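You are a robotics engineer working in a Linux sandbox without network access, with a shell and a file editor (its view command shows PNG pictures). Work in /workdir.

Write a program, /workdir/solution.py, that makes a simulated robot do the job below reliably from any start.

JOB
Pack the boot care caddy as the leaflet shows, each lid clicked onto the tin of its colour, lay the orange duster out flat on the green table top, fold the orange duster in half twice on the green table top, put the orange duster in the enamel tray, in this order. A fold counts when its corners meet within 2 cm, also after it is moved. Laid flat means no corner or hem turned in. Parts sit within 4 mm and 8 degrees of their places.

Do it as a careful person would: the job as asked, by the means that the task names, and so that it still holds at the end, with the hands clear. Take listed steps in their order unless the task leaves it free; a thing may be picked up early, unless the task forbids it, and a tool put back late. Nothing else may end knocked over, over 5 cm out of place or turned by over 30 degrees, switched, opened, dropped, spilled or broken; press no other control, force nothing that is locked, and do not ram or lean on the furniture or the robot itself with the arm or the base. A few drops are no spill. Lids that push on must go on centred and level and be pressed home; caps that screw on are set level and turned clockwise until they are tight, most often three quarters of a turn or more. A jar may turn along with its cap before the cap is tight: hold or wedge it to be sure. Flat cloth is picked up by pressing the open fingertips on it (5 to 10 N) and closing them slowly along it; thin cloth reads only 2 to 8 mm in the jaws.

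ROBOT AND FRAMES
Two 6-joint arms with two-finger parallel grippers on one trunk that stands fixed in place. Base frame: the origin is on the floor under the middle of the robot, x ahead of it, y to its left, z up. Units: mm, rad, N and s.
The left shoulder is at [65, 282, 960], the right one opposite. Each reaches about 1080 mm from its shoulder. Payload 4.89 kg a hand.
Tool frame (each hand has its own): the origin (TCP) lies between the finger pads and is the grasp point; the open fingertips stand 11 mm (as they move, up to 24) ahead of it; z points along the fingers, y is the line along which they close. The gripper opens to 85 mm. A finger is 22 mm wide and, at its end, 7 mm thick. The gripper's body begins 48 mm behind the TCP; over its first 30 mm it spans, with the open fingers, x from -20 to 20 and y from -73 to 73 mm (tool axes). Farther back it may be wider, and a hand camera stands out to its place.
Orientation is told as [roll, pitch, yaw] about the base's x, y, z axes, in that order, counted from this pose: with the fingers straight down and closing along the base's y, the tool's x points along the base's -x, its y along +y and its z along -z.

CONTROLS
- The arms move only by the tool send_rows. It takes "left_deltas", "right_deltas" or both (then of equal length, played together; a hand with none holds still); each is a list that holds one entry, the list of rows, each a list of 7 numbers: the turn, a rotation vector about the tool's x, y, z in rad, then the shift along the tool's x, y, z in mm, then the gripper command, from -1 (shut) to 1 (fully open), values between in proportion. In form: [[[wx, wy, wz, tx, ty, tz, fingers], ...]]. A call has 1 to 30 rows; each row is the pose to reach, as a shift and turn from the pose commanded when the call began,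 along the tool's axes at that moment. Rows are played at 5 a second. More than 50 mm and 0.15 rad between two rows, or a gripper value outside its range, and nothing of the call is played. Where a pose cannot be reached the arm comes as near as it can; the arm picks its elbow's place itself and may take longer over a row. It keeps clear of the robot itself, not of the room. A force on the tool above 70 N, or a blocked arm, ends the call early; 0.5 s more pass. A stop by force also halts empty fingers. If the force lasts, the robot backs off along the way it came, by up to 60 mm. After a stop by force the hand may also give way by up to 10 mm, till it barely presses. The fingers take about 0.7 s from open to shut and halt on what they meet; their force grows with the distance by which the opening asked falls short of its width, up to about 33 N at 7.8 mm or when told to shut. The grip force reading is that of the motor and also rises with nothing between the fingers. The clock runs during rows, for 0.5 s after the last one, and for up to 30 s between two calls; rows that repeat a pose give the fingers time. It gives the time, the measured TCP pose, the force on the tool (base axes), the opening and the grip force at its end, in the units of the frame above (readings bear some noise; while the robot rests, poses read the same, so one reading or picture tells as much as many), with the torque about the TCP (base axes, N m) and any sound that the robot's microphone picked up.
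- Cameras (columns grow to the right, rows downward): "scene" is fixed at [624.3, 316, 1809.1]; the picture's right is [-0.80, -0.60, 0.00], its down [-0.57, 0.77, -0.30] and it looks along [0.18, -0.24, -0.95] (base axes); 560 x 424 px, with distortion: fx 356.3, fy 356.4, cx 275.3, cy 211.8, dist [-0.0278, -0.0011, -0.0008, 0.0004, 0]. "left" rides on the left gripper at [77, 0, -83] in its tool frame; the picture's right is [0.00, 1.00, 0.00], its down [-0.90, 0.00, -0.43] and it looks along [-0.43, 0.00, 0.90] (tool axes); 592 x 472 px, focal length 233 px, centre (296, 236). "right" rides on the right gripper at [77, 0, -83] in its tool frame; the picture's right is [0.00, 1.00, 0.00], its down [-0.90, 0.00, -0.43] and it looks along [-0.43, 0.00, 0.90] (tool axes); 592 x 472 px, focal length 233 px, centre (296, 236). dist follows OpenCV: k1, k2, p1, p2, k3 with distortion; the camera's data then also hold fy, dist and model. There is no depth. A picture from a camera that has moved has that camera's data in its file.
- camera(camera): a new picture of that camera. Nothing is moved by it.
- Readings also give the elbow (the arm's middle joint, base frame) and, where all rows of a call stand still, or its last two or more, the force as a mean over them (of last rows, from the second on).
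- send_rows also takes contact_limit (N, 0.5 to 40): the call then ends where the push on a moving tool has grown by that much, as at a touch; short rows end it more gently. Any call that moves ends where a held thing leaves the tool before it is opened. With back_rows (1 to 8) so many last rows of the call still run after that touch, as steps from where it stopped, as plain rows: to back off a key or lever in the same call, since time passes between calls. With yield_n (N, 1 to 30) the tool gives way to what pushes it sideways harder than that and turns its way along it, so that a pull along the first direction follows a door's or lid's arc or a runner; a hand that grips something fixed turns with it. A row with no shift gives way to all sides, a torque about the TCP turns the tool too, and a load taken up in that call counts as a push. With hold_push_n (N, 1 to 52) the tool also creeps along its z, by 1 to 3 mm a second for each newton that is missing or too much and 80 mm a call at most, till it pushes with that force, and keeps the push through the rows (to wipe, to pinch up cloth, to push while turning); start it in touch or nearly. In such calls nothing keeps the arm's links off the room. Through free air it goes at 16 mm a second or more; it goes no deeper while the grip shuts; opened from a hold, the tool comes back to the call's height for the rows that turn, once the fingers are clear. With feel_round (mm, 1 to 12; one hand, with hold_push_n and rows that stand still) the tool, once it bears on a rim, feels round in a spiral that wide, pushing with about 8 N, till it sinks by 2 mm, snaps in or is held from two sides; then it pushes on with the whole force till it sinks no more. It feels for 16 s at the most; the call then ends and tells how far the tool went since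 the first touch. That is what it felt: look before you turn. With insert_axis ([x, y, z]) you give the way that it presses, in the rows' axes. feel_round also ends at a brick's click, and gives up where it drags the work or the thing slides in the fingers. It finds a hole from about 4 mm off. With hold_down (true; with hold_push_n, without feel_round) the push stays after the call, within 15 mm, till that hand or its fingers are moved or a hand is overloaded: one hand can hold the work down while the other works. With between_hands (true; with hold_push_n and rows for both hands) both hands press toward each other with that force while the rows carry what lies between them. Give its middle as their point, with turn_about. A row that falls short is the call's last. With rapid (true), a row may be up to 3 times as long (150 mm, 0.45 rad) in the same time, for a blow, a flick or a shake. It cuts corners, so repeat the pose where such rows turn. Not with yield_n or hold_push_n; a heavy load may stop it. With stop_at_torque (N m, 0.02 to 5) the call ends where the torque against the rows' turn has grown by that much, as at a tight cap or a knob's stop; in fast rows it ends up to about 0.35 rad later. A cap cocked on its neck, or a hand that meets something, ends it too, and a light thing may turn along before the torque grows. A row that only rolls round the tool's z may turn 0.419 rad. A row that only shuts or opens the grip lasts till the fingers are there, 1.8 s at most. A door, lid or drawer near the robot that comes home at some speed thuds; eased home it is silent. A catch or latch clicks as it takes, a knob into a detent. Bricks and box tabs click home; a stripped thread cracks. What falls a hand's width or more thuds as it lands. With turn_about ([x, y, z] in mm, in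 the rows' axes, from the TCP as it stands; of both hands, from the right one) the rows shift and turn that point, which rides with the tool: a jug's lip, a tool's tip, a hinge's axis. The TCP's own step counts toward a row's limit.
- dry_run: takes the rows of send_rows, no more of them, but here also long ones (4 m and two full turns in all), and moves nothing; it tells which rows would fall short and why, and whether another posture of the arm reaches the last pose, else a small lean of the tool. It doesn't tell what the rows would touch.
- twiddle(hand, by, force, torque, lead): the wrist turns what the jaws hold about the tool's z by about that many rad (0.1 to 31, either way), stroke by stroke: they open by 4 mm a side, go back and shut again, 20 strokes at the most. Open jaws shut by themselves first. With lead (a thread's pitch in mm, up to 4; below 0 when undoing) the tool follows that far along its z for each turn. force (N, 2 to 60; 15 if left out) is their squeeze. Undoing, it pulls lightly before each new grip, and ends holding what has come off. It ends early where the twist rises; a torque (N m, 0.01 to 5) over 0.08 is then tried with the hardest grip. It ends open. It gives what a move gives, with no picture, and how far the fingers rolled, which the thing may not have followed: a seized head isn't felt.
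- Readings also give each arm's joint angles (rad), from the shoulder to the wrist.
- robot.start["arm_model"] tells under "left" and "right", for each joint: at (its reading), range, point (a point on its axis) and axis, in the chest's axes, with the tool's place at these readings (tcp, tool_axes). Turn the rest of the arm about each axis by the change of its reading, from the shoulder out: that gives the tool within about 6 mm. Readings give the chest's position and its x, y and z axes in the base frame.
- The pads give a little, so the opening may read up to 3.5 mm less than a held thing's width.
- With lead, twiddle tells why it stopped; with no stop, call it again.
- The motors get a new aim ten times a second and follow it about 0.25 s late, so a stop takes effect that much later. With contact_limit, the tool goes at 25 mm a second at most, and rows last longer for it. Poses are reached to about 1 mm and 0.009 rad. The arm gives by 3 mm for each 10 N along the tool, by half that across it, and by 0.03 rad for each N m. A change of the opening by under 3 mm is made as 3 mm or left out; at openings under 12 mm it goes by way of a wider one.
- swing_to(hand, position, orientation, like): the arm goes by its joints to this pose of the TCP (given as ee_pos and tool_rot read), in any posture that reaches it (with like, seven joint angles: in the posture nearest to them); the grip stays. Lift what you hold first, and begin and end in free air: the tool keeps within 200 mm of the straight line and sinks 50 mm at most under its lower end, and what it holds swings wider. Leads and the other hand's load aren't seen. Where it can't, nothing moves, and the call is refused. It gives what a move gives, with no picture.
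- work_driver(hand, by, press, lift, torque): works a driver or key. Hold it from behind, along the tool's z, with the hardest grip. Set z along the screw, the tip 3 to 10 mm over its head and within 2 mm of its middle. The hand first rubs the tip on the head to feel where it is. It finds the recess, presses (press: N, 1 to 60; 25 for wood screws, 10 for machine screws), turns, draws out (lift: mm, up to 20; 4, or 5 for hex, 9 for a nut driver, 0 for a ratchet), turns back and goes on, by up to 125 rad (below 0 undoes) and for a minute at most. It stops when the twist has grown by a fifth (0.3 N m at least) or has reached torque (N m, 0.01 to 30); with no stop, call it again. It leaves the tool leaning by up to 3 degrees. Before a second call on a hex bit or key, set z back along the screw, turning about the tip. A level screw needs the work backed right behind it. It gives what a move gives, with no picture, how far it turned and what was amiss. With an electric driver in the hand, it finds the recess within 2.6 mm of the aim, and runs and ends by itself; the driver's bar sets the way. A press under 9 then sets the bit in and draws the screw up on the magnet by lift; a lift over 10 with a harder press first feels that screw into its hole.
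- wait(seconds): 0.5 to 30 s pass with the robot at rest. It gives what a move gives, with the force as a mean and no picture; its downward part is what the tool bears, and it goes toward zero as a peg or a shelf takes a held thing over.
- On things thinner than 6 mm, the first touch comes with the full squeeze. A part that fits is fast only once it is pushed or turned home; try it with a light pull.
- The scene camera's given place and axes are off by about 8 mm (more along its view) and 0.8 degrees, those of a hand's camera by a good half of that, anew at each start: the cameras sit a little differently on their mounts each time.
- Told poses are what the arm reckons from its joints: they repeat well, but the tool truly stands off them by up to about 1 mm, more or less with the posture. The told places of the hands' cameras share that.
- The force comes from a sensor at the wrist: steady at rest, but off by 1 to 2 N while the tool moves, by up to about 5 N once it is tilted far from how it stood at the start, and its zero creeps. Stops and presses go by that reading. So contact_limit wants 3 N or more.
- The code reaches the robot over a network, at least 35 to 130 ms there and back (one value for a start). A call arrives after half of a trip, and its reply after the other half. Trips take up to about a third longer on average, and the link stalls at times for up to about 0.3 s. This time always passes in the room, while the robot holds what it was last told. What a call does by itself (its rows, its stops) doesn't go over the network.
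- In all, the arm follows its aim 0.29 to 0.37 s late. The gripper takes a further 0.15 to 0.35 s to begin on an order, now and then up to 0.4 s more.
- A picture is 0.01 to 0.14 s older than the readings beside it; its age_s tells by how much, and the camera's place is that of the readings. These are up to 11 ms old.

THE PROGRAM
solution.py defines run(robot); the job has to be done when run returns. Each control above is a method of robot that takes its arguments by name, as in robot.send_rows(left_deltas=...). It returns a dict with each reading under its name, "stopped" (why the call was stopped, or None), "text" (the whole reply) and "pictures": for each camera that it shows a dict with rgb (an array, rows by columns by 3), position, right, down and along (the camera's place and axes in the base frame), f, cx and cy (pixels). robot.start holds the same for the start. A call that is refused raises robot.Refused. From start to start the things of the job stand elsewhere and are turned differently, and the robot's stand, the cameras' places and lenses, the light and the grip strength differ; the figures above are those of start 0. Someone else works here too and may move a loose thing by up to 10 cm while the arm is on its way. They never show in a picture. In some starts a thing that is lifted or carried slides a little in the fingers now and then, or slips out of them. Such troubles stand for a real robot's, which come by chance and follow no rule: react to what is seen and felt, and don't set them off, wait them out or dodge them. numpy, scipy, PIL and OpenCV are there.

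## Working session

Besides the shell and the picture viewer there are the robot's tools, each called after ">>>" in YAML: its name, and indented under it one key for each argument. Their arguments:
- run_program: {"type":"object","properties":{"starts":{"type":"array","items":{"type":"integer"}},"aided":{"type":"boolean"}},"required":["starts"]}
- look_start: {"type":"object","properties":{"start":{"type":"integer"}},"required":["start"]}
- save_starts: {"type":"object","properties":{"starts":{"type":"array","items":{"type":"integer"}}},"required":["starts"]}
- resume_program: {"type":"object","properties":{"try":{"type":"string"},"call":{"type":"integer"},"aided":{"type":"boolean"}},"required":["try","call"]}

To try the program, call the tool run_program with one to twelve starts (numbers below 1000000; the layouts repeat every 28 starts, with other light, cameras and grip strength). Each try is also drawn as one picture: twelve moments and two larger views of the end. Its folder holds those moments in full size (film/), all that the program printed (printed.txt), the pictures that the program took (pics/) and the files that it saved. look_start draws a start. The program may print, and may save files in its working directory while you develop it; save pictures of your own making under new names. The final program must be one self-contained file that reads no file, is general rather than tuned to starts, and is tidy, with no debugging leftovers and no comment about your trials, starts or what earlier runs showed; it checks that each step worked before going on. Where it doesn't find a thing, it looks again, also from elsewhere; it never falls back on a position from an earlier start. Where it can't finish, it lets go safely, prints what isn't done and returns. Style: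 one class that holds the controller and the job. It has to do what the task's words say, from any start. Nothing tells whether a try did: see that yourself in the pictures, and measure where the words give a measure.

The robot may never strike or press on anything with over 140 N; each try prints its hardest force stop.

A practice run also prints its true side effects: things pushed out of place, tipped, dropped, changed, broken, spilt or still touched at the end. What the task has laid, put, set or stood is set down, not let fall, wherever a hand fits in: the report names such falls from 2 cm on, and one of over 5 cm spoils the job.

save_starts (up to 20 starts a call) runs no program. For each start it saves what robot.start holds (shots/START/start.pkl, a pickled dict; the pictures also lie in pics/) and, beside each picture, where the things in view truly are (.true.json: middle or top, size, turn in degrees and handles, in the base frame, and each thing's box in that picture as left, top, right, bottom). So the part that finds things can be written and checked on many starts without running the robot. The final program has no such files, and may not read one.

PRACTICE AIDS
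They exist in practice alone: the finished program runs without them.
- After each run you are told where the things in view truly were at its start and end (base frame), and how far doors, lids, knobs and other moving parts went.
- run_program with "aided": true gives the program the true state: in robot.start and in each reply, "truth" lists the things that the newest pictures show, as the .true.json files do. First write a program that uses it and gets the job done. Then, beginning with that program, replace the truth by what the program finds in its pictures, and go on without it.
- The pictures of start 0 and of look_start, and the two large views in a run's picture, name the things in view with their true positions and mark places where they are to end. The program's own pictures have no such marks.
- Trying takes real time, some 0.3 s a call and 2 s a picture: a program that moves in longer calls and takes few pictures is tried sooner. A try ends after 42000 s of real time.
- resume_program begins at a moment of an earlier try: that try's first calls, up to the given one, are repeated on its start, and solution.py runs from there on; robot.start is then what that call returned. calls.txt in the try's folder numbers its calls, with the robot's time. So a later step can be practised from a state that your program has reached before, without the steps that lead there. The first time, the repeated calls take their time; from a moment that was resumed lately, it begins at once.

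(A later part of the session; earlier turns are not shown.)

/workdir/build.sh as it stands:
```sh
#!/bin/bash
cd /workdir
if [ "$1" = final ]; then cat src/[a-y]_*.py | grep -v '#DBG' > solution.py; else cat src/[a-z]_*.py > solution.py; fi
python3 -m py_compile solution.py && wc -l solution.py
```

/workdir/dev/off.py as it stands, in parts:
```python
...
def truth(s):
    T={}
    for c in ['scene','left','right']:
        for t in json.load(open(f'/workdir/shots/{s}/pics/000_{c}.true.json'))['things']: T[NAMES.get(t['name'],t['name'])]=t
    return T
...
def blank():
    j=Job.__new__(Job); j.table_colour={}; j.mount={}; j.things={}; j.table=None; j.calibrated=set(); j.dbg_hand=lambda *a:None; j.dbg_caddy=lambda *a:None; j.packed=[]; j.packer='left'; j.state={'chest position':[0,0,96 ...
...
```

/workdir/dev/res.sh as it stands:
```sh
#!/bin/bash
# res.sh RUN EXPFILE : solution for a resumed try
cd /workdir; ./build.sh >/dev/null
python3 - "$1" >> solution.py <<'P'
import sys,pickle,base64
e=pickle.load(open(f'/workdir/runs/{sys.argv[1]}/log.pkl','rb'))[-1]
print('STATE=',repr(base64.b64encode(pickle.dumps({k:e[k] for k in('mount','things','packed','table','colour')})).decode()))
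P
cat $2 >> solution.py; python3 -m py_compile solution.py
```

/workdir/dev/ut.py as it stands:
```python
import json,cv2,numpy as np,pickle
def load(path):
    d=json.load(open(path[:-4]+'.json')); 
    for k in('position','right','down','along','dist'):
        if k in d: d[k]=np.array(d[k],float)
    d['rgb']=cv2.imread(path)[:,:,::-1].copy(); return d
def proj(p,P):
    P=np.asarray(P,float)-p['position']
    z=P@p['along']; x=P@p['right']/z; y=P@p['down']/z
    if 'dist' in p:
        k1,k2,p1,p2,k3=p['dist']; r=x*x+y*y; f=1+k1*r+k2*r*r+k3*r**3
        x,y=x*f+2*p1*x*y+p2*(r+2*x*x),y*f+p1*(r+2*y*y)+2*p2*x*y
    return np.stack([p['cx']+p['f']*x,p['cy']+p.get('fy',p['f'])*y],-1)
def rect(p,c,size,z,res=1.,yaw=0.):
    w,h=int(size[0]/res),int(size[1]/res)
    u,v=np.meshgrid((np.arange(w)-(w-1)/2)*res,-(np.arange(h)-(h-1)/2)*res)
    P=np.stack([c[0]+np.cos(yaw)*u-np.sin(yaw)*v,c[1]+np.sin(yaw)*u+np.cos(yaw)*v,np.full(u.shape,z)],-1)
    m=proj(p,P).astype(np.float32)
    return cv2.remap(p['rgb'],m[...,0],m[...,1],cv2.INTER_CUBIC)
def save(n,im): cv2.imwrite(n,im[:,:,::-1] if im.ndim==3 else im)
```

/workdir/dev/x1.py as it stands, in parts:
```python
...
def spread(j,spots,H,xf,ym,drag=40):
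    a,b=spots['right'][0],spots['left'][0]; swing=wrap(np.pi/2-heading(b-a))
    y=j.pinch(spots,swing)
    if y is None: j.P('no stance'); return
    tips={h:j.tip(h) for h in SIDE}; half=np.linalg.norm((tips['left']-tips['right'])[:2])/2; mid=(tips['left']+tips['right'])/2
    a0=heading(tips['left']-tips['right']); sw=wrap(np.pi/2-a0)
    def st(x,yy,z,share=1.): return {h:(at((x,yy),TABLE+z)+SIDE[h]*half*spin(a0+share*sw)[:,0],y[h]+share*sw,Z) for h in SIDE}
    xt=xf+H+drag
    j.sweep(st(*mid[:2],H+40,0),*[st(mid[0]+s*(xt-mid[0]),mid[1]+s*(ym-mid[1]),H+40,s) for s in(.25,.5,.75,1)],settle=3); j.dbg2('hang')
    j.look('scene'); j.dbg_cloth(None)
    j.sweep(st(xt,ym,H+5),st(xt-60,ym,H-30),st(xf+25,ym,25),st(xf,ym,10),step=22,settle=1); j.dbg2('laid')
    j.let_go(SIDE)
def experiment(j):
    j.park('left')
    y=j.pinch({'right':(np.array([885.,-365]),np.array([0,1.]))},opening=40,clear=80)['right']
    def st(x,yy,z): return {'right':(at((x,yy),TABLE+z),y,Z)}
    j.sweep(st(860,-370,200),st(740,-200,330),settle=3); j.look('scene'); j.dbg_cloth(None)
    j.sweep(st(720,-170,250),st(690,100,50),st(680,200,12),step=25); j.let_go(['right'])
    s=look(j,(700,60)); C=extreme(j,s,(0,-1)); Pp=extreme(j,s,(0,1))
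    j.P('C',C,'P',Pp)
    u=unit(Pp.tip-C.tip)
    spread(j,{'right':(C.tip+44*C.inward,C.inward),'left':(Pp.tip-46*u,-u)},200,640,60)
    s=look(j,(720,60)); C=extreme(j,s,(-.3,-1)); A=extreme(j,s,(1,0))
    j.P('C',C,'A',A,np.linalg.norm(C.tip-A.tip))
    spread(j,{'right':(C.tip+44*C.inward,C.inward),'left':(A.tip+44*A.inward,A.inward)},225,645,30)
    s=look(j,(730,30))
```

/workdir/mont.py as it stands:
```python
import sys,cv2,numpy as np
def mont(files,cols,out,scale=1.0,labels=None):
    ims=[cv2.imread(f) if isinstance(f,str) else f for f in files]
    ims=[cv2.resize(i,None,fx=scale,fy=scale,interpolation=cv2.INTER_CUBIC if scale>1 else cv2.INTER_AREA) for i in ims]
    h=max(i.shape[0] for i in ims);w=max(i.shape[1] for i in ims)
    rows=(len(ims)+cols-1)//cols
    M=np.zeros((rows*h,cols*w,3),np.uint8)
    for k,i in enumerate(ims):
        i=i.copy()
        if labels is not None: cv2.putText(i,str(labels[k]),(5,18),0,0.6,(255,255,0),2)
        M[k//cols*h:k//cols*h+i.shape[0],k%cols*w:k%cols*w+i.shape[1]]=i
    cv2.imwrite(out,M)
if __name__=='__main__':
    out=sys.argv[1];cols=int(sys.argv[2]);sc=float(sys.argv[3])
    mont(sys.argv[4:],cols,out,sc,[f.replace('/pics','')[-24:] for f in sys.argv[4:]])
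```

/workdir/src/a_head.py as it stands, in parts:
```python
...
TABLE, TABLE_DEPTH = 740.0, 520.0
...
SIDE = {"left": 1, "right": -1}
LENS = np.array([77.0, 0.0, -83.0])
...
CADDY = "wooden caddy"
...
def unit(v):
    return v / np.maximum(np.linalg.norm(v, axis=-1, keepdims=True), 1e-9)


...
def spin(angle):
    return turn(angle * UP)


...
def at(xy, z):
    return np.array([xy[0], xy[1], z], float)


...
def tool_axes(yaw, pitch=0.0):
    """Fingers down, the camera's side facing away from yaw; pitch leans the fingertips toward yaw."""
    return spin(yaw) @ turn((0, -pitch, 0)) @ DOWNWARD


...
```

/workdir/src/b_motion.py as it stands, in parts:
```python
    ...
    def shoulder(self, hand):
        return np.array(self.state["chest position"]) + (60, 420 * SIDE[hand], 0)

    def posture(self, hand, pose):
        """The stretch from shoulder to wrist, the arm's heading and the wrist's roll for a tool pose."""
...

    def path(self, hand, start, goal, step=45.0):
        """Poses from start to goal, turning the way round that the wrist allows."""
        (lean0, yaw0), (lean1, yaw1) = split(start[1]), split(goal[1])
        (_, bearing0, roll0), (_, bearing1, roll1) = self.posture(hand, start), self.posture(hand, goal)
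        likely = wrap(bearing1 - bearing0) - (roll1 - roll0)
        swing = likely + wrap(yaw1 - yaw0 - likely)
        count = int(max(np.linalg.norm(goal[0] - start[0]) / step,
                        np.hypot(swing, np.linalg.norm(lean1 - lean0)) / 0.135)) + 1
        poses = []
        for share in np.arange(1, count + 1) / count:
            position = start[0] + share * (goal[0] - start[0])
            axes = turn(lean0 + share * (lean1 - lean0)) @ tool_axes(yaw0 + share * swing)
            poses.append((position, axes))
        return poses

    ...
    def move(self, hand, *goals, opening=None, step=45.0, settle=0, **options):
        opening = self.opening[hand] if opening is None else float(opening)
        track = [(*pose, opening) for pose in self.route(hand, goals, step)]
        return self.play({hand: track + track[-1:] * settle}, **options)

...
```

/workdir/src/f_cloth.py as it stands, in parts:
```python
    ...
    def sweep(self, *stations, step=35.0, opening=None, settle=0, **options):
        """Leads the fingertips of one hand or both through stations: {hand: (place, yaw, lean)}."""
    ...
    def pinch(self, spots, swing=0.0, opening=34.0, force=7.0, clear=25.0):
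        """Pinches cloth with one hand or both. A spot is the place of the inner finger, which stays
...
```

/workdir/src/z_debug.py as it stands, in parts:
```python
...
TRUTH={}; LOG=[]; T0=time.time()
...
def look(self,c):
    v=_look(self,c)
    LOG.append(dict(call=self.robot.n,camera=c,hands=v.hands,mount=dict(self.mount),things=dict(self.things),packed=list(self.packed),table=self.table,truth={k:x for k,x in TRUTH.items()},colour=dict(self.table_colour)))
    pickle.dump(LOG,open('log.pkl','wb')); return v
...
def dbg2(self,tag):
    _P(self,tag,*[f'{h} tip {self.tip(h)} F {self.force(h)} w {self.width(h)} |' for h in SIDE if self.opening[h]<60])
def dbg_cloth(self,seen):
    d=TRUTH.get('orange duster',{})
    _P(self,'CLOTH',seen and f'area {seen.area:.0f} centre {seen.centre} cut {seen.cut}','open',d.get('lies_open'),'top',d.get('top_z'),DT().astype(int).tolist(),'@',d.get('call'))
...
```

View /workdir/v/a.png

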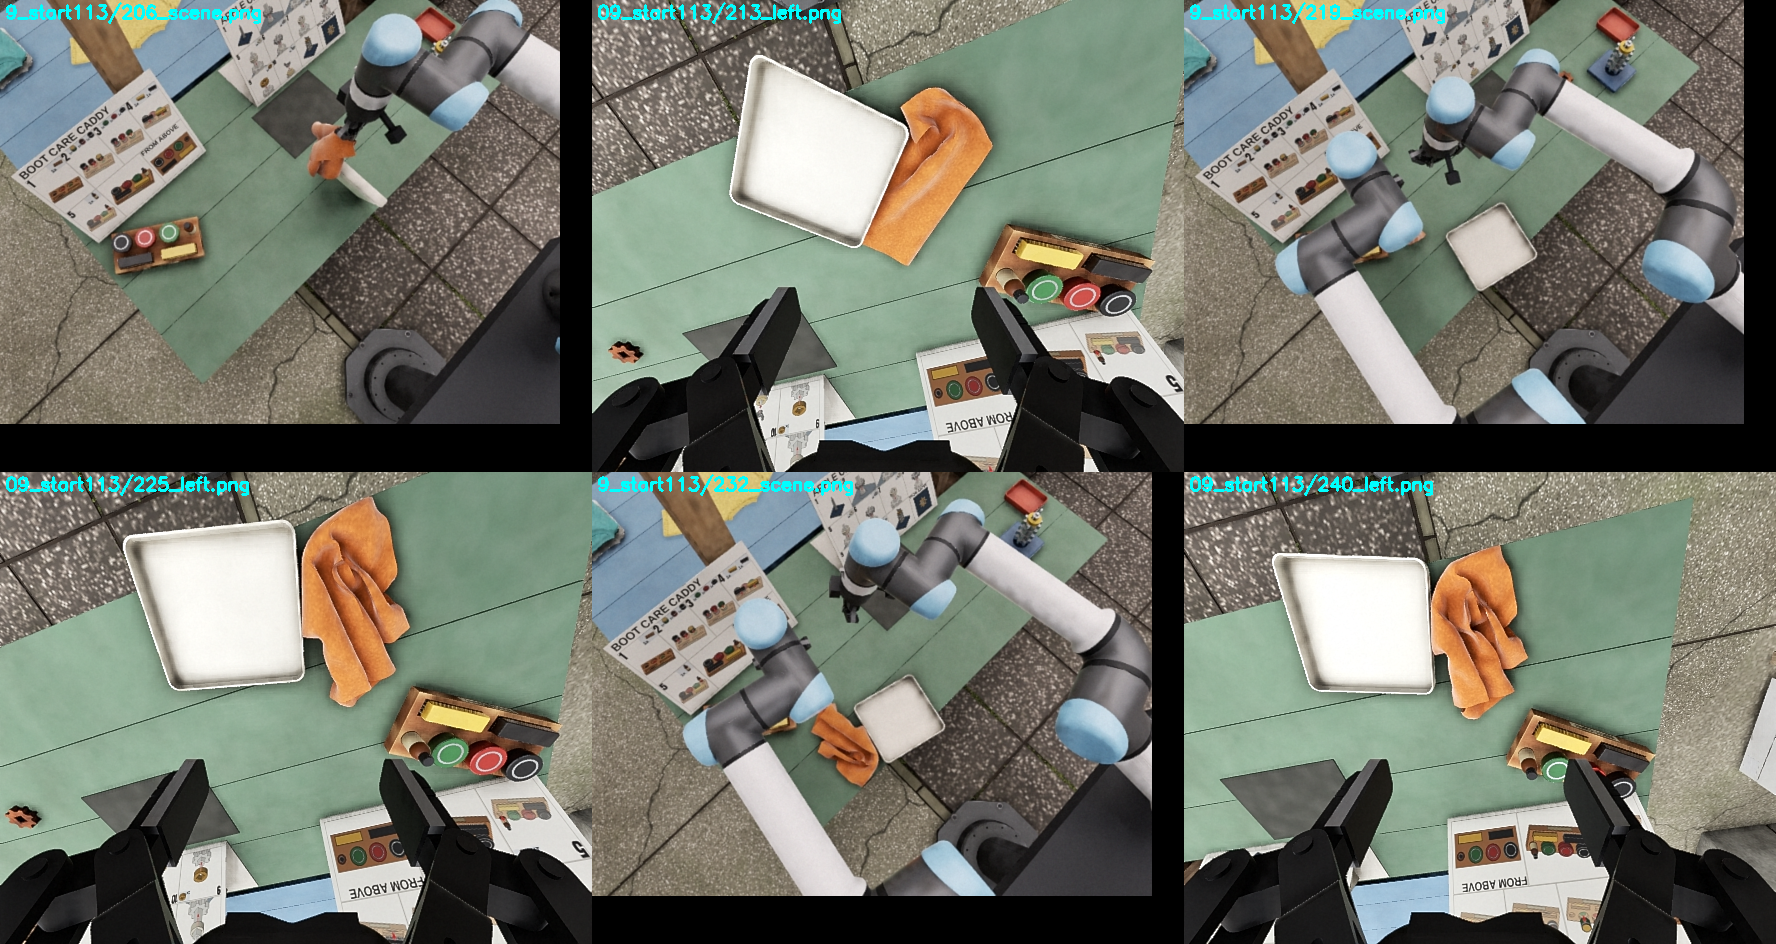

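```bash
cd /workdir; python3 - <<'E'
p='src/b_motion.py'; s=open(p).read()
s=s.replace('''    def path(self, hand''','''    def limbs(self, hand, pose):
        """Balls that cover the forearm, wrist and hand at a tool pose, as centres and radii."""
        position, axes = pose
        bearing = spin(self.posture(hand, pose)[1])
        inward = -SIDE[hand] * bearing[:, 1]
        link = unit(np.cross(axes[:, 2], bearing[:, 1])) * np.sign(-axes[2, 2])
        third = position - 242 * axes[:, 2]
        second = third - 100 * link
        first = second - 127 * inward
        span = first - self.shoulder(hand)
        length = min(np.linalg.norm(span), 816)
        along = (length ** 2 + 425 ** 2 - 392 ** 2) / (2 * length)
        elbow = (self.shoulder(hand) + along * unit(span)
                 + np.sqrt(max(425 ** 2 - along ** 2, 0)) * np.cross(unit(span), bearing[:, 1]))
        pieces = [(elbow, first, 46), (first - 20 * inward, second, 48), (second - 20 * link, third, 48),
                  (third - 20 * axes[:, 2], position - 80 * axes[:, 2], 48),
                  (position + axes @ (0, -35, -40), position + axes @ (0, 35, -40), 25),
                  (position + axes @ (40, 0, -110), position + axes @ LENS, 32)]
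        return (np.concatenate([np.linspace(a, b, 8) for a, b, _ in pieces]),
                np.repeat([radius for *_, radius in pieces], 8))

    def gap(self, poses):
        """The room between the two arms at these tool poses."""
        (left, left_radii), (right, right_radii) = (self.limbs(hand, poses[hand]) for hand in SIDE)
        return (np.linalg.norm(left[:, None] - right, axis=-1) - left_radii[:, None] - right_radii).min()

    def path(self, hand''')
open(p,'w').write(s)
E
cat > dev/t8.py <<'E'
from off import *
j=blank()
print(j.limbs('left',(np.array([605.9,304,1025]),tool_axes(0)))[0][[0,7,15,23]])
print(j.limbs('right',(np.array([569.3,-183.1,1081.6]),tool_axes(0)))[0][[0,7,15,23]])
def g(a,b,ya=0,yb=0): return round(j.gap({'left':(np.array(a,float),tool_axes(ya)),'right':(np.array(b,float),tool_axes(yb))}))
print('crash',g([817,120,873],[634,90,883]),g([813,129,866],[634,99,877]))
for ang in range(-90,91,15):
    u=np.array([np.sin(np.radians(ang)),np.cos(np.radians(ang)),0])
    print(ang,[g(m+d/2*u,m-d/2*u,np.arctan2(-u[1],-u[0]),np.arctan2(u[1],u[0])) for m in(np.array([720,30,765.]),np.array([720,150,765.]),np.array([520,270,765.])) for d in(130,180,220)])
E
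python3 dev/t8.py
python3 - <<'E'
p='/workdir/dev/x1.py'; s=open(p).read()
s=s.replace("j.sweep(st(860,-370,200),st(740,-200,330),settle=3)","j.sweep(st(930,-350,40),st(930,-350,230),st(900,-330,380),st(760,-130,380),settle=3)")
s=s.replace("j.sweep(st(720,-170,250),st(690,100,50),st(680,200,12),step=25)","j.sweep(st(750,-110,290),st(690,130,50),st(680,220,12),step=25)")
s=s.replace("    y=j.pinch(spots,swing)\n","    g=j.gap({h:(at(spots[h][0],765),tool_axes(np.pi/2-SIDE[h]*0-swing+np.pi*(h=='left'))) for h in SIDE}); j.P('gap',g)\n    if g<20: raise Exception('gap')\n    y=j.pinch(spots,swing)\n")
open(p,'w').write(s)
E
dev/res.sh 008_start113 dev/x1.py
```

```text
[[ 126.56  418.59 1379.74]
 [ 501.87  427.72 1267.  ]
 [ 505.95  300.78 1267.  ]
 [ 605.9   304.   1267.  ]]
[[ 116.08 -405.32 1381.02]
 [ 495.86 -327.1  1323.6 ]
 [ 471.2  -202.52 1323.6 ]
 [ 569.3  -183.1  1323.6 ]]
crash -10 -14
-90 [-46, -14, 21, -31, -1, 32, -6, 27, 57]
-75 [-18, 12, 44, -5, 27, 58, 14, 55, 86]
-60 [5, 41, 71, 15, 55, 86, 28, 74, 111]
-45 [22, 66, 99, 28, 75, 111, 34, 84, 123]
-30 [32, 80, 118, 34, 84, 123, 34, 84, 124]
-15 [34, 84, 124, 34, 84, 124, 34, 84, 124]
0 [34, 84, 124, 34, 84, 124, 33, 82, 119]
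15 [34, 84, 124, 32, 81, 119, 26, 69, 102]
30 [30, 77, 114, 23, 67, 101, 11, 48, 76]
45 [18, 59, 91, 7, 43, 73, -10, 21, 50]
60 [-1, 33, 63, -16, 15, 46, -34, -5, 28]
75 [-25, 5, 37, -43, -11, 23, -62, -26, 11]
90 [-54, -20, 16, -71, -31, 8, -85, -36, 4]
```

>>> resume_program:
  try: "008_start113"
  call: 165
  aided: true

```text
start 113: the program ran to its end; ended at 337 s after 25 calls; force stops 0; side effects: none; picture: runs/010_start113/film.png
truly, at the start (base frame, mm): boot care caddy middle [957.0, 293.0, 753.0], turned -122.0 degrees; black polish tin middle [697.0, 294.0, 757.0], turned -1.0 degrees; red polish tin middle [669.0, 92.0, 757.0], turned -62.0 degrees; green polish tin middle [748.0, 166.0, 757.0], turned -89.0 degrees; black shoe brush middle [810.0, 232.0, 757.0], turned -88.0 degrees; yellow shoe brush middle [769.0, 386.0, 757.0], turned -92.0 degrees; leather oil bottle middle [864.0, 10.0, 777.0], turned 19.0 degrees; black tin lid middle [677.0, 193.0, 746.0], turned -95.0 degrees; red tin lid middle [643.0, 383.0, 746.0], turned -79.0 degrees; green tin lid middle [763.0, -64.0, 746.0], turned -130.0 degrees; orange duster middle [938.0, -393.0, 763.0], its own corners [[994.0, -317.0, 747.0], [1004.0, -378.0, 753.0], [832.0, -404.0, 741.0], [897.0, -298.0, 745.0]], 27% lying open; green table top top [850.0, -260.0, 740.0], turned -90.0 degrees; tray top [727.0, -347.0, 744.0], turned -91.0 degrees; enamel tray middle [727.0, -347.0, 752.0], turned -91.0 degrees
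truly, at the end (base frame, mm): boot care caddy middle [958.0, 293.0, 753.0], turned -122.0 degrees; black polish tin middle [1024.0, 359.0, 769.0], turned 9.0 degrees; red polish tin middle [989.0, 302.0, 769.0], turned -41.0 degrees; green polish tin middle [953.0, 243.0, 769.0], turned -80.0 degrees; black shoe brush middle [960.0, 363.0, 769.0], turned 58.0 degrees; yellow shoe brush middle [895.0, 259.0, 769.0], turned -122.0 degrees; leather oil bottle middle [921.0, 193.0, 789.0], turned 78.0 degrees; black tin lid middle [1024.0, 359.0, 783.0], turned -72.0 degrees; red tin lid middle [989.0, 302.0, 783.0], turned -81.0 degrees; green tin lid middle [953.0, 243.0, 783.0], turned -96.0 degrees; orange duster middle [721.0, 143.0, 754.0], its own corners [[831.0, 57.0, 747.0], [827.0, 74.0, 776.0], [678.0, 126.0, 741.0], [740.0, 226.0, 743.0]], 30% lying open; green table top top [850.0, -260.0, 740.0], turned -90.0 degrees; tray top [794.0, -14.0, 744.0], turned 21.0 degrees; enamel tray middle [794.0, -14.0, 752.0], turned 21.0 degrees
Traceback (most recent call last):
  File "solution.py", line 1204, in run
    experiment(j)
    ~~~~~~~~~~^^^
  File "solution.py", line 1238, in experiment
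    spread(j,{'right':(C.tip+44*C.inward,C.inward),'left':(A.tip+44*A.inward,A.inward)},225,645,30)
    ~~~~~~^^^^^^^^^^^^^^^^^^^^^^^^^^^^^^^^^^^^^^^^^^^^^^^^^^^^^^^^^^^^^^^^^^^^^^^^^^^^^^^^^^^^^^^^^
  File "solution.py", line 1215, in spread
    if g<20: raise Exception('gap')
             ^^^^^^^^^^^^^^^^^^^^^^
Exception: gap
```

```bash
cd /workdir; cat runs/010_start113/dbg.txt | cut -c1-220; P=runs/010_start113/pics; python3 mont.py v/a.png 2 1.3 $P/*.png; python3 - <<'E'
import cv2,glob
f=sorted(glob.glob('/workdir/runs/008_start113/pics/*right.png'))[-1]
a=cv2.resize(cv2.imread(f)[100:290,210:400],None,fx=4,fy=4,interpolation=cv2.INTER_CUBIC)
f=sorted(glob.glob('/workdir/runs/010_start113/pics/*scene.png'))[0]
b=cv2.resize(cv2.imread(f)[60:250,240:430],None,fx=4,fy=4,interpolation=cv2.INTER_CUBIC)
cv2.imwrite('/workdir/v/b.png',cv2.hconcat([a,b]))
E
```

```text
  4 t=283 r=36 pressed right tip [ 885.3 -384.8  744.7] F [-0.8 -0.6  4.7] w 40.3 |
  5 t=286 r=57 pinched right tip [ 885.7 -367.7  744.4] F [ 0.2 -5.8  6.8] w 2.9 |
  7 t=291 r=98 CLOTH None open 0.14 top 1141.0 [[844, -64, 892], [801, -131, 879], [760, -143, 984], [813, -74, 993]] @ 7
 13 t=309 r=161 CLOTH area 29893 centre [719.2 107.9] cut False open 0.33 top 777.0 [[709, -18, 745], [692, -23, 766], [673, 97, 741], [783, 111, 741]] @ 13
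 13 t=309 r=161 C namespace(tip=array([695.6, -30.6]), index=242, after=array([0.7, 0.7]), before=array([-0.5,  0.9]), inward=array([0.1, 1. ]), angle=np.float64(1.2985447131766175)) P namespace(tip=array([698.2, 239.3])
 13 t=309 r=161 gap 84.21321774191634
 16 t=317 r=200 pressed left tip [698.6 208.  741.9] F [ 0.5 -3.4 10.9] w 35.5 | right tip [699.5  -5.2 752.2] F [ 2.8 -2.1  6.2] w 36.8 |
 17 t=320 r=225 pinched left tip [698.4 193.2 742.3] F [-0.1  2.4  7.3] w 2.9 | right tip [700.6  13.2 746.4] F [-0.4 -0.5  7.5] w 0.0 |
   [18 t=321.7] stopped in row 4 (right hand): the held thing left the tool; the commanded pose is now the measured one
 18 t=322 r=240 hang left tip [698.4 193.3 838.9] F [ 1.2 -0.6 -1.9] w 2.9 | right tip [700.6  12.7 840.9] F [ 0.4  0.1 -0.7] w 0.0 |
 19 t=322 r=242 CLOTH None open 0.28 top 857.0 [[735, 7, 746], [705, -4, 752], [641, 152, 741], [758, 168, 741]] @ 19
 20 t=328 r=290 laid left tip [639.8 149.4 750.1] F [ 0.3  0.1 -0.1] w 2.9 | right tip [640.  -29.7 750.8] F [ 0.5  0.  -0.2] w 0.0 |
 25 t=337 r=316 CLOTH area 26725 centre [734.8 143.4] cut False open 0.3 top 784.0 [[831, 57, 747], [827, 74, 776], [678, 126, 741], [740, 226, 743]] @ 25
 25 t=337 r=316 C namespace(tip=array([734.1,  66.8]), index=180, after=array([ 1. , -0.2]), before=array([-0.8,  0.6]), inward=array([0.4, 0.9]), angle=np.float64(2.637563017467218)) A namespace(tip=array([849.,  96.]),
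 25 t=337 r=316 gap -90.62343646384619
```

View /workdir/v/a.png

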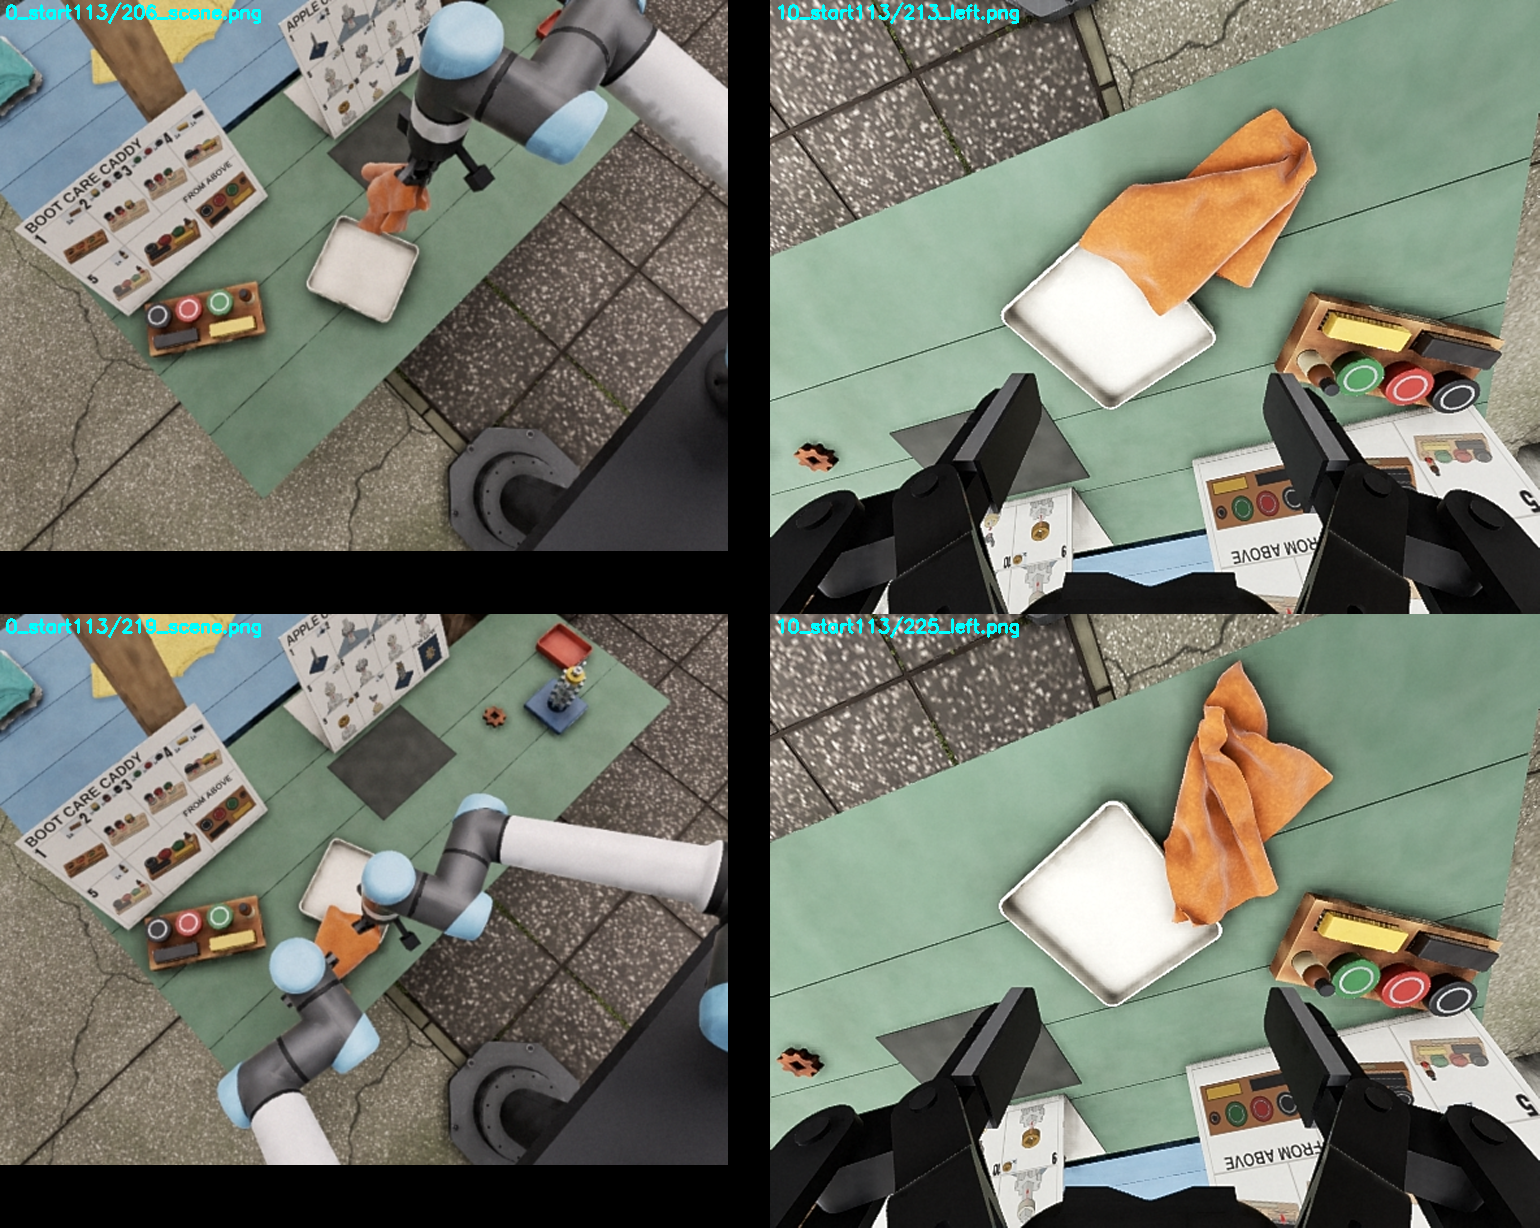

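View /workdir/v/b.png

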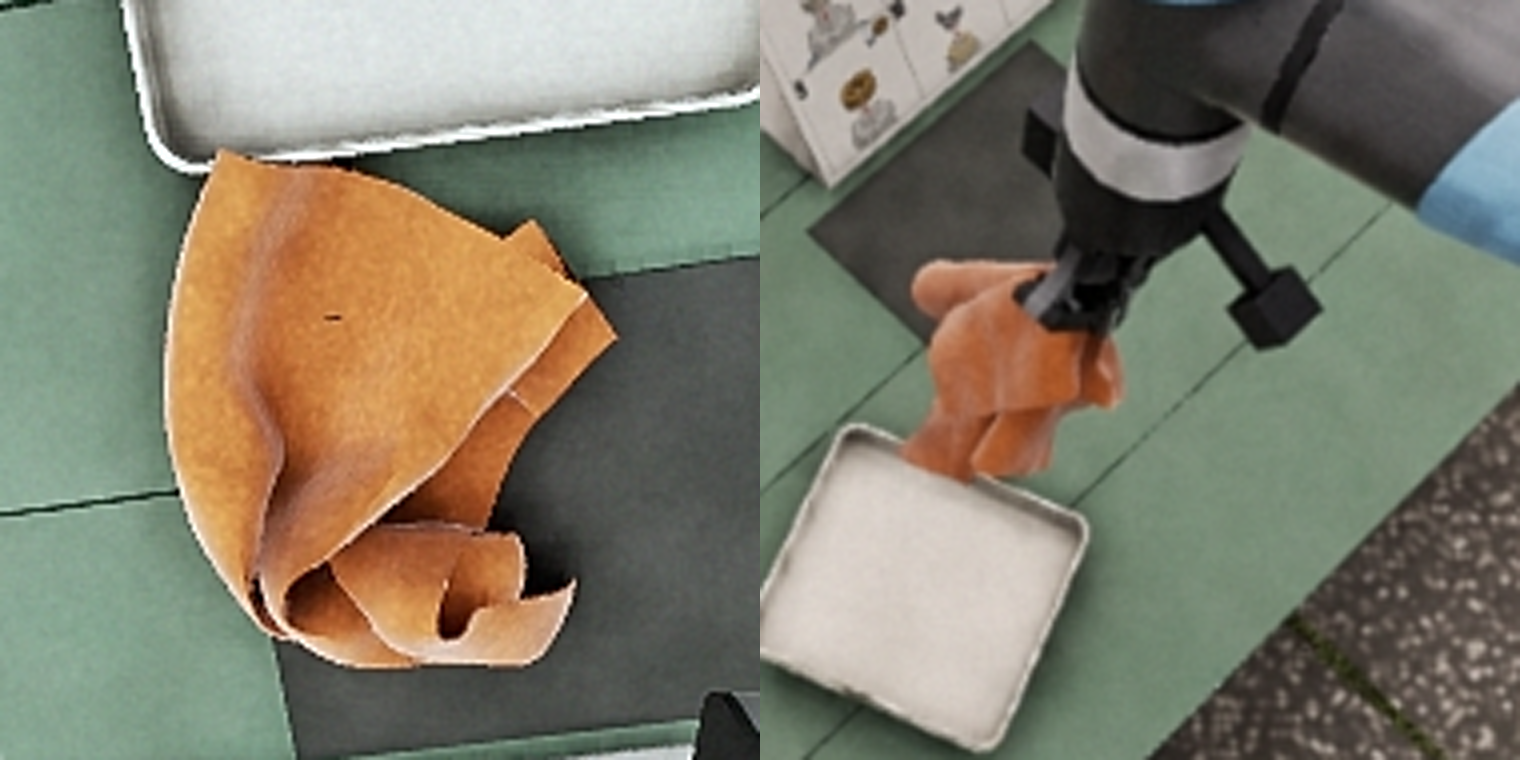

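```bash
cd /workdir; cat > dev/x2.py <<'E'
Z=np.zeros(3)
def experiment(j):
    def show(tag):
        j.look('left'); j.look('right'); t=TRUTH['enamel tray']; j.dbg2(tag); j.dbg_cloth(None); j.P('   tray',t['centre'],t['yaw'],t['tilt'],t['call'])
    j.move('left',(np.array([760,-120,900.]),tool_axes(-np.pi/2+.55,np.radians(50))),settle=1)
    show('start')
    y=j.pinch({'right':(np.array([885.,-365]),np.array([0,1.]))},opening=40,clear=80)['right']
    def st(x,yy,z): return {'right':(at((x,yy),TABLE+z),y,Z)}
    show('pinched')
    for p in [(930,-350,40),(930,-350,120),(930,-350,200),(915,-340,290),(900,-330,380)]:
        j.sweep(st(*p),settle=1); show(p)
E
dev/res.sh 008_start113 dev/x2.py; python3 - <<'E'
import sys; sys.path.insert(0,'/workdir/dev')
from off import *
j=blank(); L=(np.array([760,-120,900.]),tool_axes(-np.pi/2+.55,np.radians(50)))
print(j.posture('left',L),[j.gap({'left':L,'right':(np.array(p,float),tool_axes(0))}) for p in[(885,-365,770),(885,-365,900),(900,-330,1140),(460,-420,1030),(700,-390,950)]])
E
```

```text
(np.float64(629.448045480897), np.float64(-0.3764455312292506), np.float64(0.44991046196338635)) [np.float64(188.43711766667917), np.float64(218.7046133106253), np.float64(292.3534163251801), np.float64(349.80583459661284), np.float64(201.5928076132411)]
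```

>>> resume_program:
  try: "008_start113"
  call: 165
  aided: true

```text
start 113: the program ran to its end; ended at 299 s after 24 calls; force stops 0; side effects: bc tray tipped; bc cloth is still touched; picture: runs/011_start113/film.png
truly, at the start (base frame, mm): boot care caddy middle [957.0, 293.0, 753.0], turned -122.0 degrees; black polish tin middle [697.0, 294.0, 757.0], turned -1.0 degrees; red polish tin middle [669.0, 92.0, 757.0], turned -62.0 degrees; green polish tin middle [748.0, 166.0, 757.0], turned -89.0 degrees; black shoe brush middle [810.0, 232.0, 757.0], turned -88.0 degrees; yellow shoe brush middle [769.0, 386.0, 757.0], turned -92.0 degrees; leather oil bottle middle [864.0, 10.0, 777.0], turned 19.0 degrees; black tin lid middle [677.0, 193.0, 746.0], turned -95.0 degrees; red tin lid middle [643.0, 383.0, 746.0], turned -79.0 degrees; green tin lid middle [763.0, -64.0, 746.0], turned -130.0 degrees; orange duster middle [938.0, -393.0, 763.0], its own corners [[994.0, -317.0, 747.0], [1004.0, -378.0, 753.0], [832.0, -404.0, 741.0], [897.0, -298.0, 745.0]], 27% lying open; green table top top [850.0, -260.0, 740.0], turned -90.0 degrees; tray top [727.0, -347.0, 744.0], turned -91.0 degrees; enamel tray middle [727.0, -347.0, 752.0], turned -91.0 degrees
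truly, at the end (base frame, mm): boot care caddy middle [958.0, 293.0, 753.0], turned -122.0 degrees; green polish tin middle [953.0, 243.0, 769.0], turned -80.0 degrees; black shoe brush middle [960.0, 363.0, 769.0], turned 58.0 degrees; yellow shoe brush middle [895.0, 259.0, 769.0], turned -122.0 degrees; leather oil bottle middle [921.0, 193.0, 789.0], turned 78.0 degrees; black tin lid middle [1024.0, 359.0, 783.0], turned -72.0 degrees; red tin lid middle [989.0, 302.0, 783.0], turned -81.0 degrees; green tin lid middle [953.0, 243.0, 783.0], turned -96.0 degrees; orange duster middle [930.0, -349.0, 1022.0], its own corners [[934.0, -368.0, 880.0], [895.0, -424.0, 917.0], [914.0, -307.0, 982.0], [955.0, -296.0, 992.0]], 15% lying open; green table top top [850.0, -260.0, 740.0], turned -90.0 degrees; tray top [890.0, -336.0, 873.0], turned -91.0 degrees; enamel tray middle [883.0, -333.0, 875.0], turned -91.0 degrees; leaflet middle [1184.0, -435.0, 873.0], turned -90.0 degrees
```

```bash
cd /workdir; cut -c1-200 runs/011_start113/dbg.txt; python3 - <<'E'
import cv2,glob
fs=sorted(glob.glob('/workdir/runs/011_start113/pics/*left.png'))
ims=[cv2.resize(cv2.rotate(cv2.imread(f)[60:400,150:450],cv2.ROTATE_180),None,fx=1.5,fy=1.5,interpolation=cv2.INTER_CUBIC) for f in fs]
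ims+=[ims[0]*0]*(8-len(ims))
cv2.imwrite('/workdir/v/a.png',cv2.vconcat([cv2.hconcat(ims[:4]),cv2.hconcat(ims[4:8])]))
E
```

```text
  3 t=277 r=15 start
  3 t=277 r=15 CLOTH None open 0.27 top 819.0 [[994, -317, 747], [1004, -378, 753], [832, -404, 741], [897, -298, 745]] @ 3
  3 t=277 r=15    tray [727.0, -347.0, 752.0] -91.0 0 3
  6 t=286 r=39 pressed right tip [ 885.4 -385.4  744.7] F [-0.5 -1.   4.7] w 40.0 |
  7 t=289 r=61 pinched right tip [ 885.8 -368.3  744.6] F [-0.1 -6.2  6.8] w 2.9 |
  9 t=289 r=64 pinched right tip [ 885.8 -368.3  744.6] F [-0.1 -6.2  6.8] w 2.9 |
  9 t=289 r=64 CLOTH None open 0.26 top 814.0 [[993, -316, 744], [1001, -377, 755], [832, -403, 741], [885, -295, 745]] @ 9
  9 t=289 r=64    tray [727.0, -347.0, 752.0] -91.0 0 9
 12 t=291 r=77 (930, -350, 40) right tip [ 928.9 -347.1  775.9] F [-1.  -0.5 -0.8] w 2.4 |
 12 t=291 r=77 CLOTH None open 0.25 top 820.0 [[1002, -312, 752], [1007, -377, 751], [846, -399, 741], [883, -287, 746]] @ 12
 12 t=291 r=77    tray [735.0, -345.0, 752.0] -89.0 0 12
 15 t=293 r=92 (930, -350, 120) right tip [ 930.3 -350.4  859.8] F [-1.1  0.  -2.5] w 2.4 |
 15 t=293 r=92 CLOTH None open 0.17 top 880.0 [[1007, -311, 750], [1005, -374, 754], [870, -379, 742], [980, -278, 744]] @ 15
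 15 t=293 r=92    tray [766.0, -336.0, 753.0] -81.0 0 15
 18 t=295 r=108 (930, -350, 200) right tip [ 930.  -350.5  939.9] F [-0.2 -0.1 -2.4] w 2.4 |
 18 t=295 r=108 CLOTH None open 0.13 top 961.0 [[1045, -357, 750], [1007, -407, 744], [945, -335, 802], [955, -299, 811]] @ 18
 18 t=295 r=108    tray [842.0, -331.0, 782.0] -81.0 19 18
 21 t=297 r=126 (915, -340, 290) right tip [ 915.1 -339.8 1030.6] F [ 0.1  0.2 -2.9] w 2.4 |
 21 t=297 r=126 CLOTH None open 0.13 top 1053.0 [[930, -349, 789], [970, -413, 821], [916, -298, 907], [953, -291, 901]] @ 21
 21 t=297 r=126    tray [858.0, -318.0, 830.0] -58.0 60 21
 24 t=299 r=145 (900, -330, 380) right tip [ 900.6 -330.2 1119.8] F [-0.5 -0.1 -2. ] w 2.4 |
 24 t=299 r=145 CLOTH None open 0.15 top 1144.0 [[939, -363, 879], [892, -424, 918], [913, -306, 982], [954, -295, 992]] @ 24
 24 t=299 r=145    tray [882.0, -333.0, 876.0] -91.0 74 24
```

View /workdir/v/a.png

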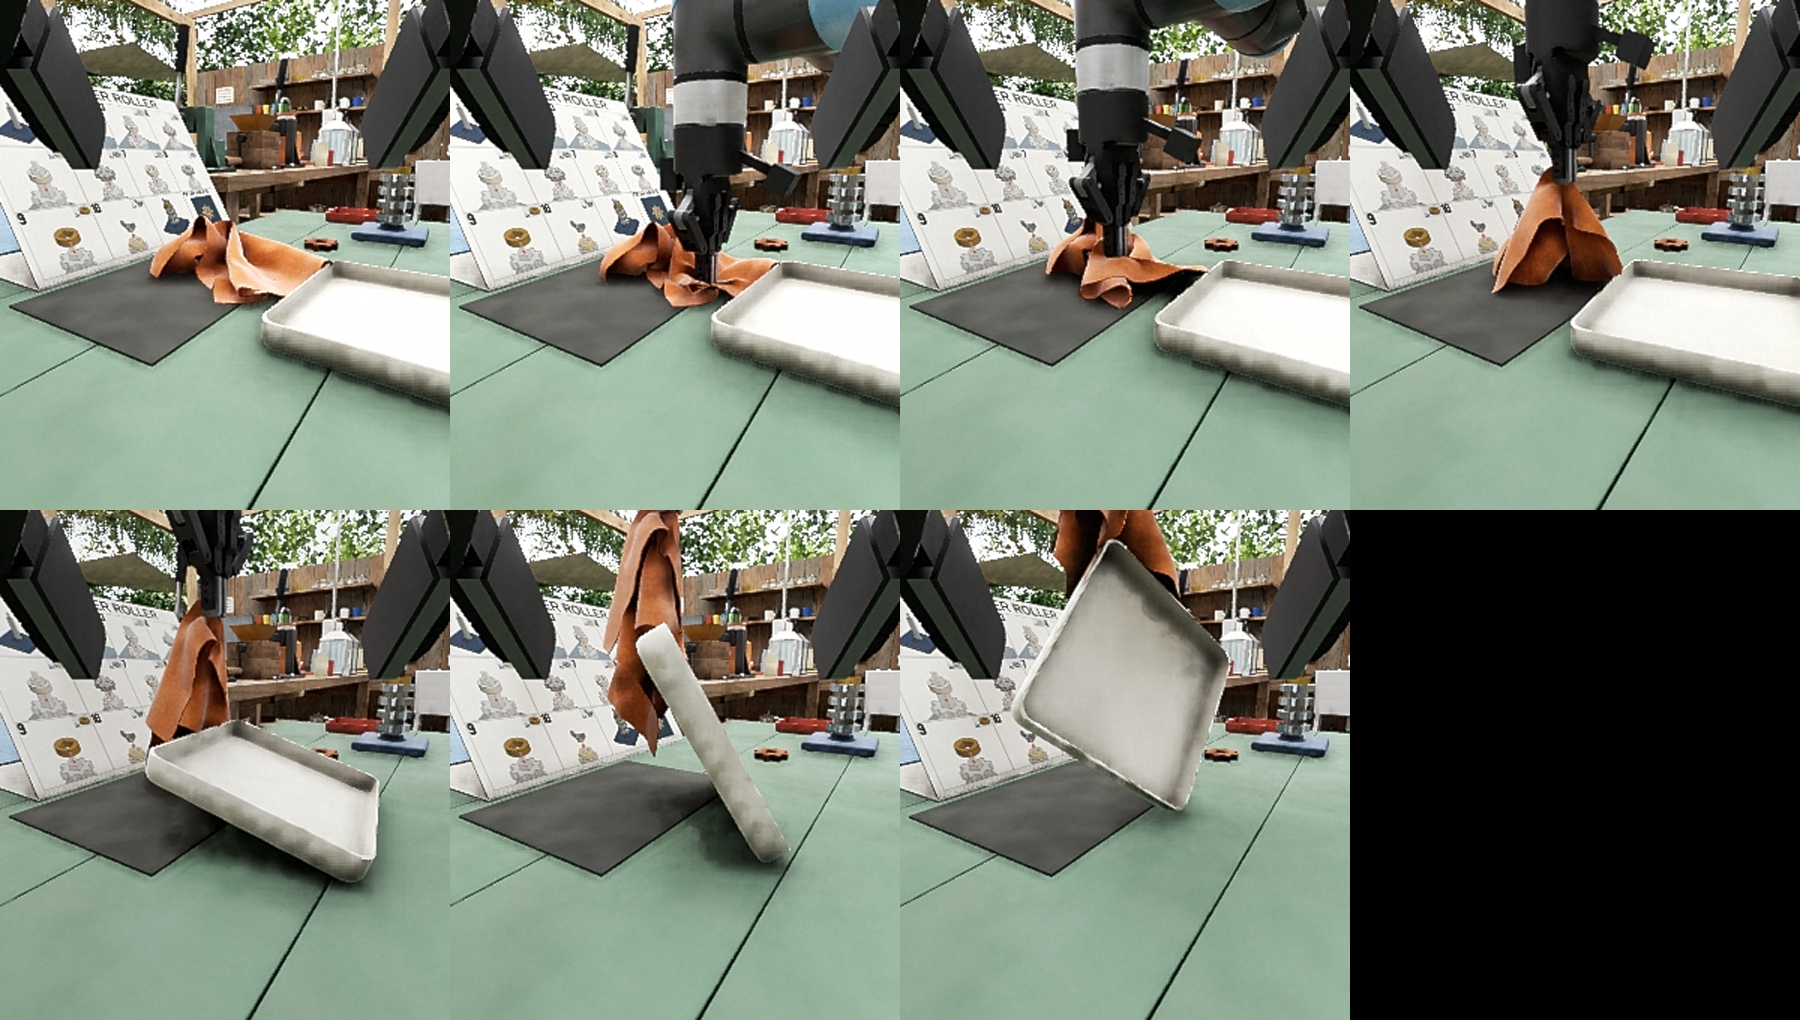

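```bash
cd /workdir; cat > dev/t9.py <<'E'
from off import *
ims=[]
for s in range(28):
    T=truth(s); d=T['orange duster']; t=T['enamel tray']; c=T[CADDY]
    P=(np.array(d['corners']+d['own_corners'])-t['centre'])@spin(np.radians(t['yaw']))
    q=np.abs(P[:,:2])-[100,95]; dist=np.linalg.norm(np.maximum(q,0),axis=1)+np.minimum(q.max(1),0); k=dist.argmin()
    print(s,'gap %.0f z %.0f'%(dist[k],P[k,2]+12),'tray',t['centre'][:2],t['yaw'],'duster',d['centre'][:2],'caddy',c['centre'][:2],c['yaw'])
E
python3 dev/t9.py
```

```text
0 gap 16 z 1 tray [726.0, -229.0] -95.0 duster [941.0, -319.0] caddy [956.0, 351.0] -92.0
1 gap -7 z 25 tray [727.0, -347.0] -91.0 duster [938.0, -393.0] caddy [957.0, 293.0] -122.0
2 gap -1 z 28 tray [740.0, -289.0] -97.0 duster [952.0, -349.0] caddy [942.0, 282.0] 109.0
3 gap 46 z 1 tray [717.0, -239.0] -96.0 duster [950.0, -360.0] caddy [936.0, 190.0] 76.0
4 gap 1 z 8 tray [723.0, -375.0] -84.0 duster [950.0, -398.0] caddy [916.0, 132.0] 87.0
5 gap 7 z 10 tray [729.0, -257.0] -106.0 duster [930.0, -335.0] caddy [938.0, 215.0] 73.0
6 gap 3 z 1 tray [738.0, -353.0] -104.0 duster [952.0, -366.0] caddy [951.0, 167.0] 83.0
7 gap 1 z 1 tray [746.0, -376.0] -81.0 duster [951.0, -336.0] caddy [920.0, 197.0] -87.0
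8 gap -8 z 33 tray [721.0, -296.0] -94.0 duster [934.0, -309.0] caddy [949.0, 327.0] 96.0
9 gap 10 z 33 tray [737.0, -313.0] -79.0 duster [943.0, -376.0] caddy [966.0, 296.0] -71.0Traceback (most recent call last):
  File "/workdir/dev/t9.py", line 4, in <module>
    T=truth(s); d=T['orange duster']; t=T['enamel tray']; c=T[CADDY]
                                        ~^^^^^^^^^^^^^^^
KeyError: 'enamel tray'
```

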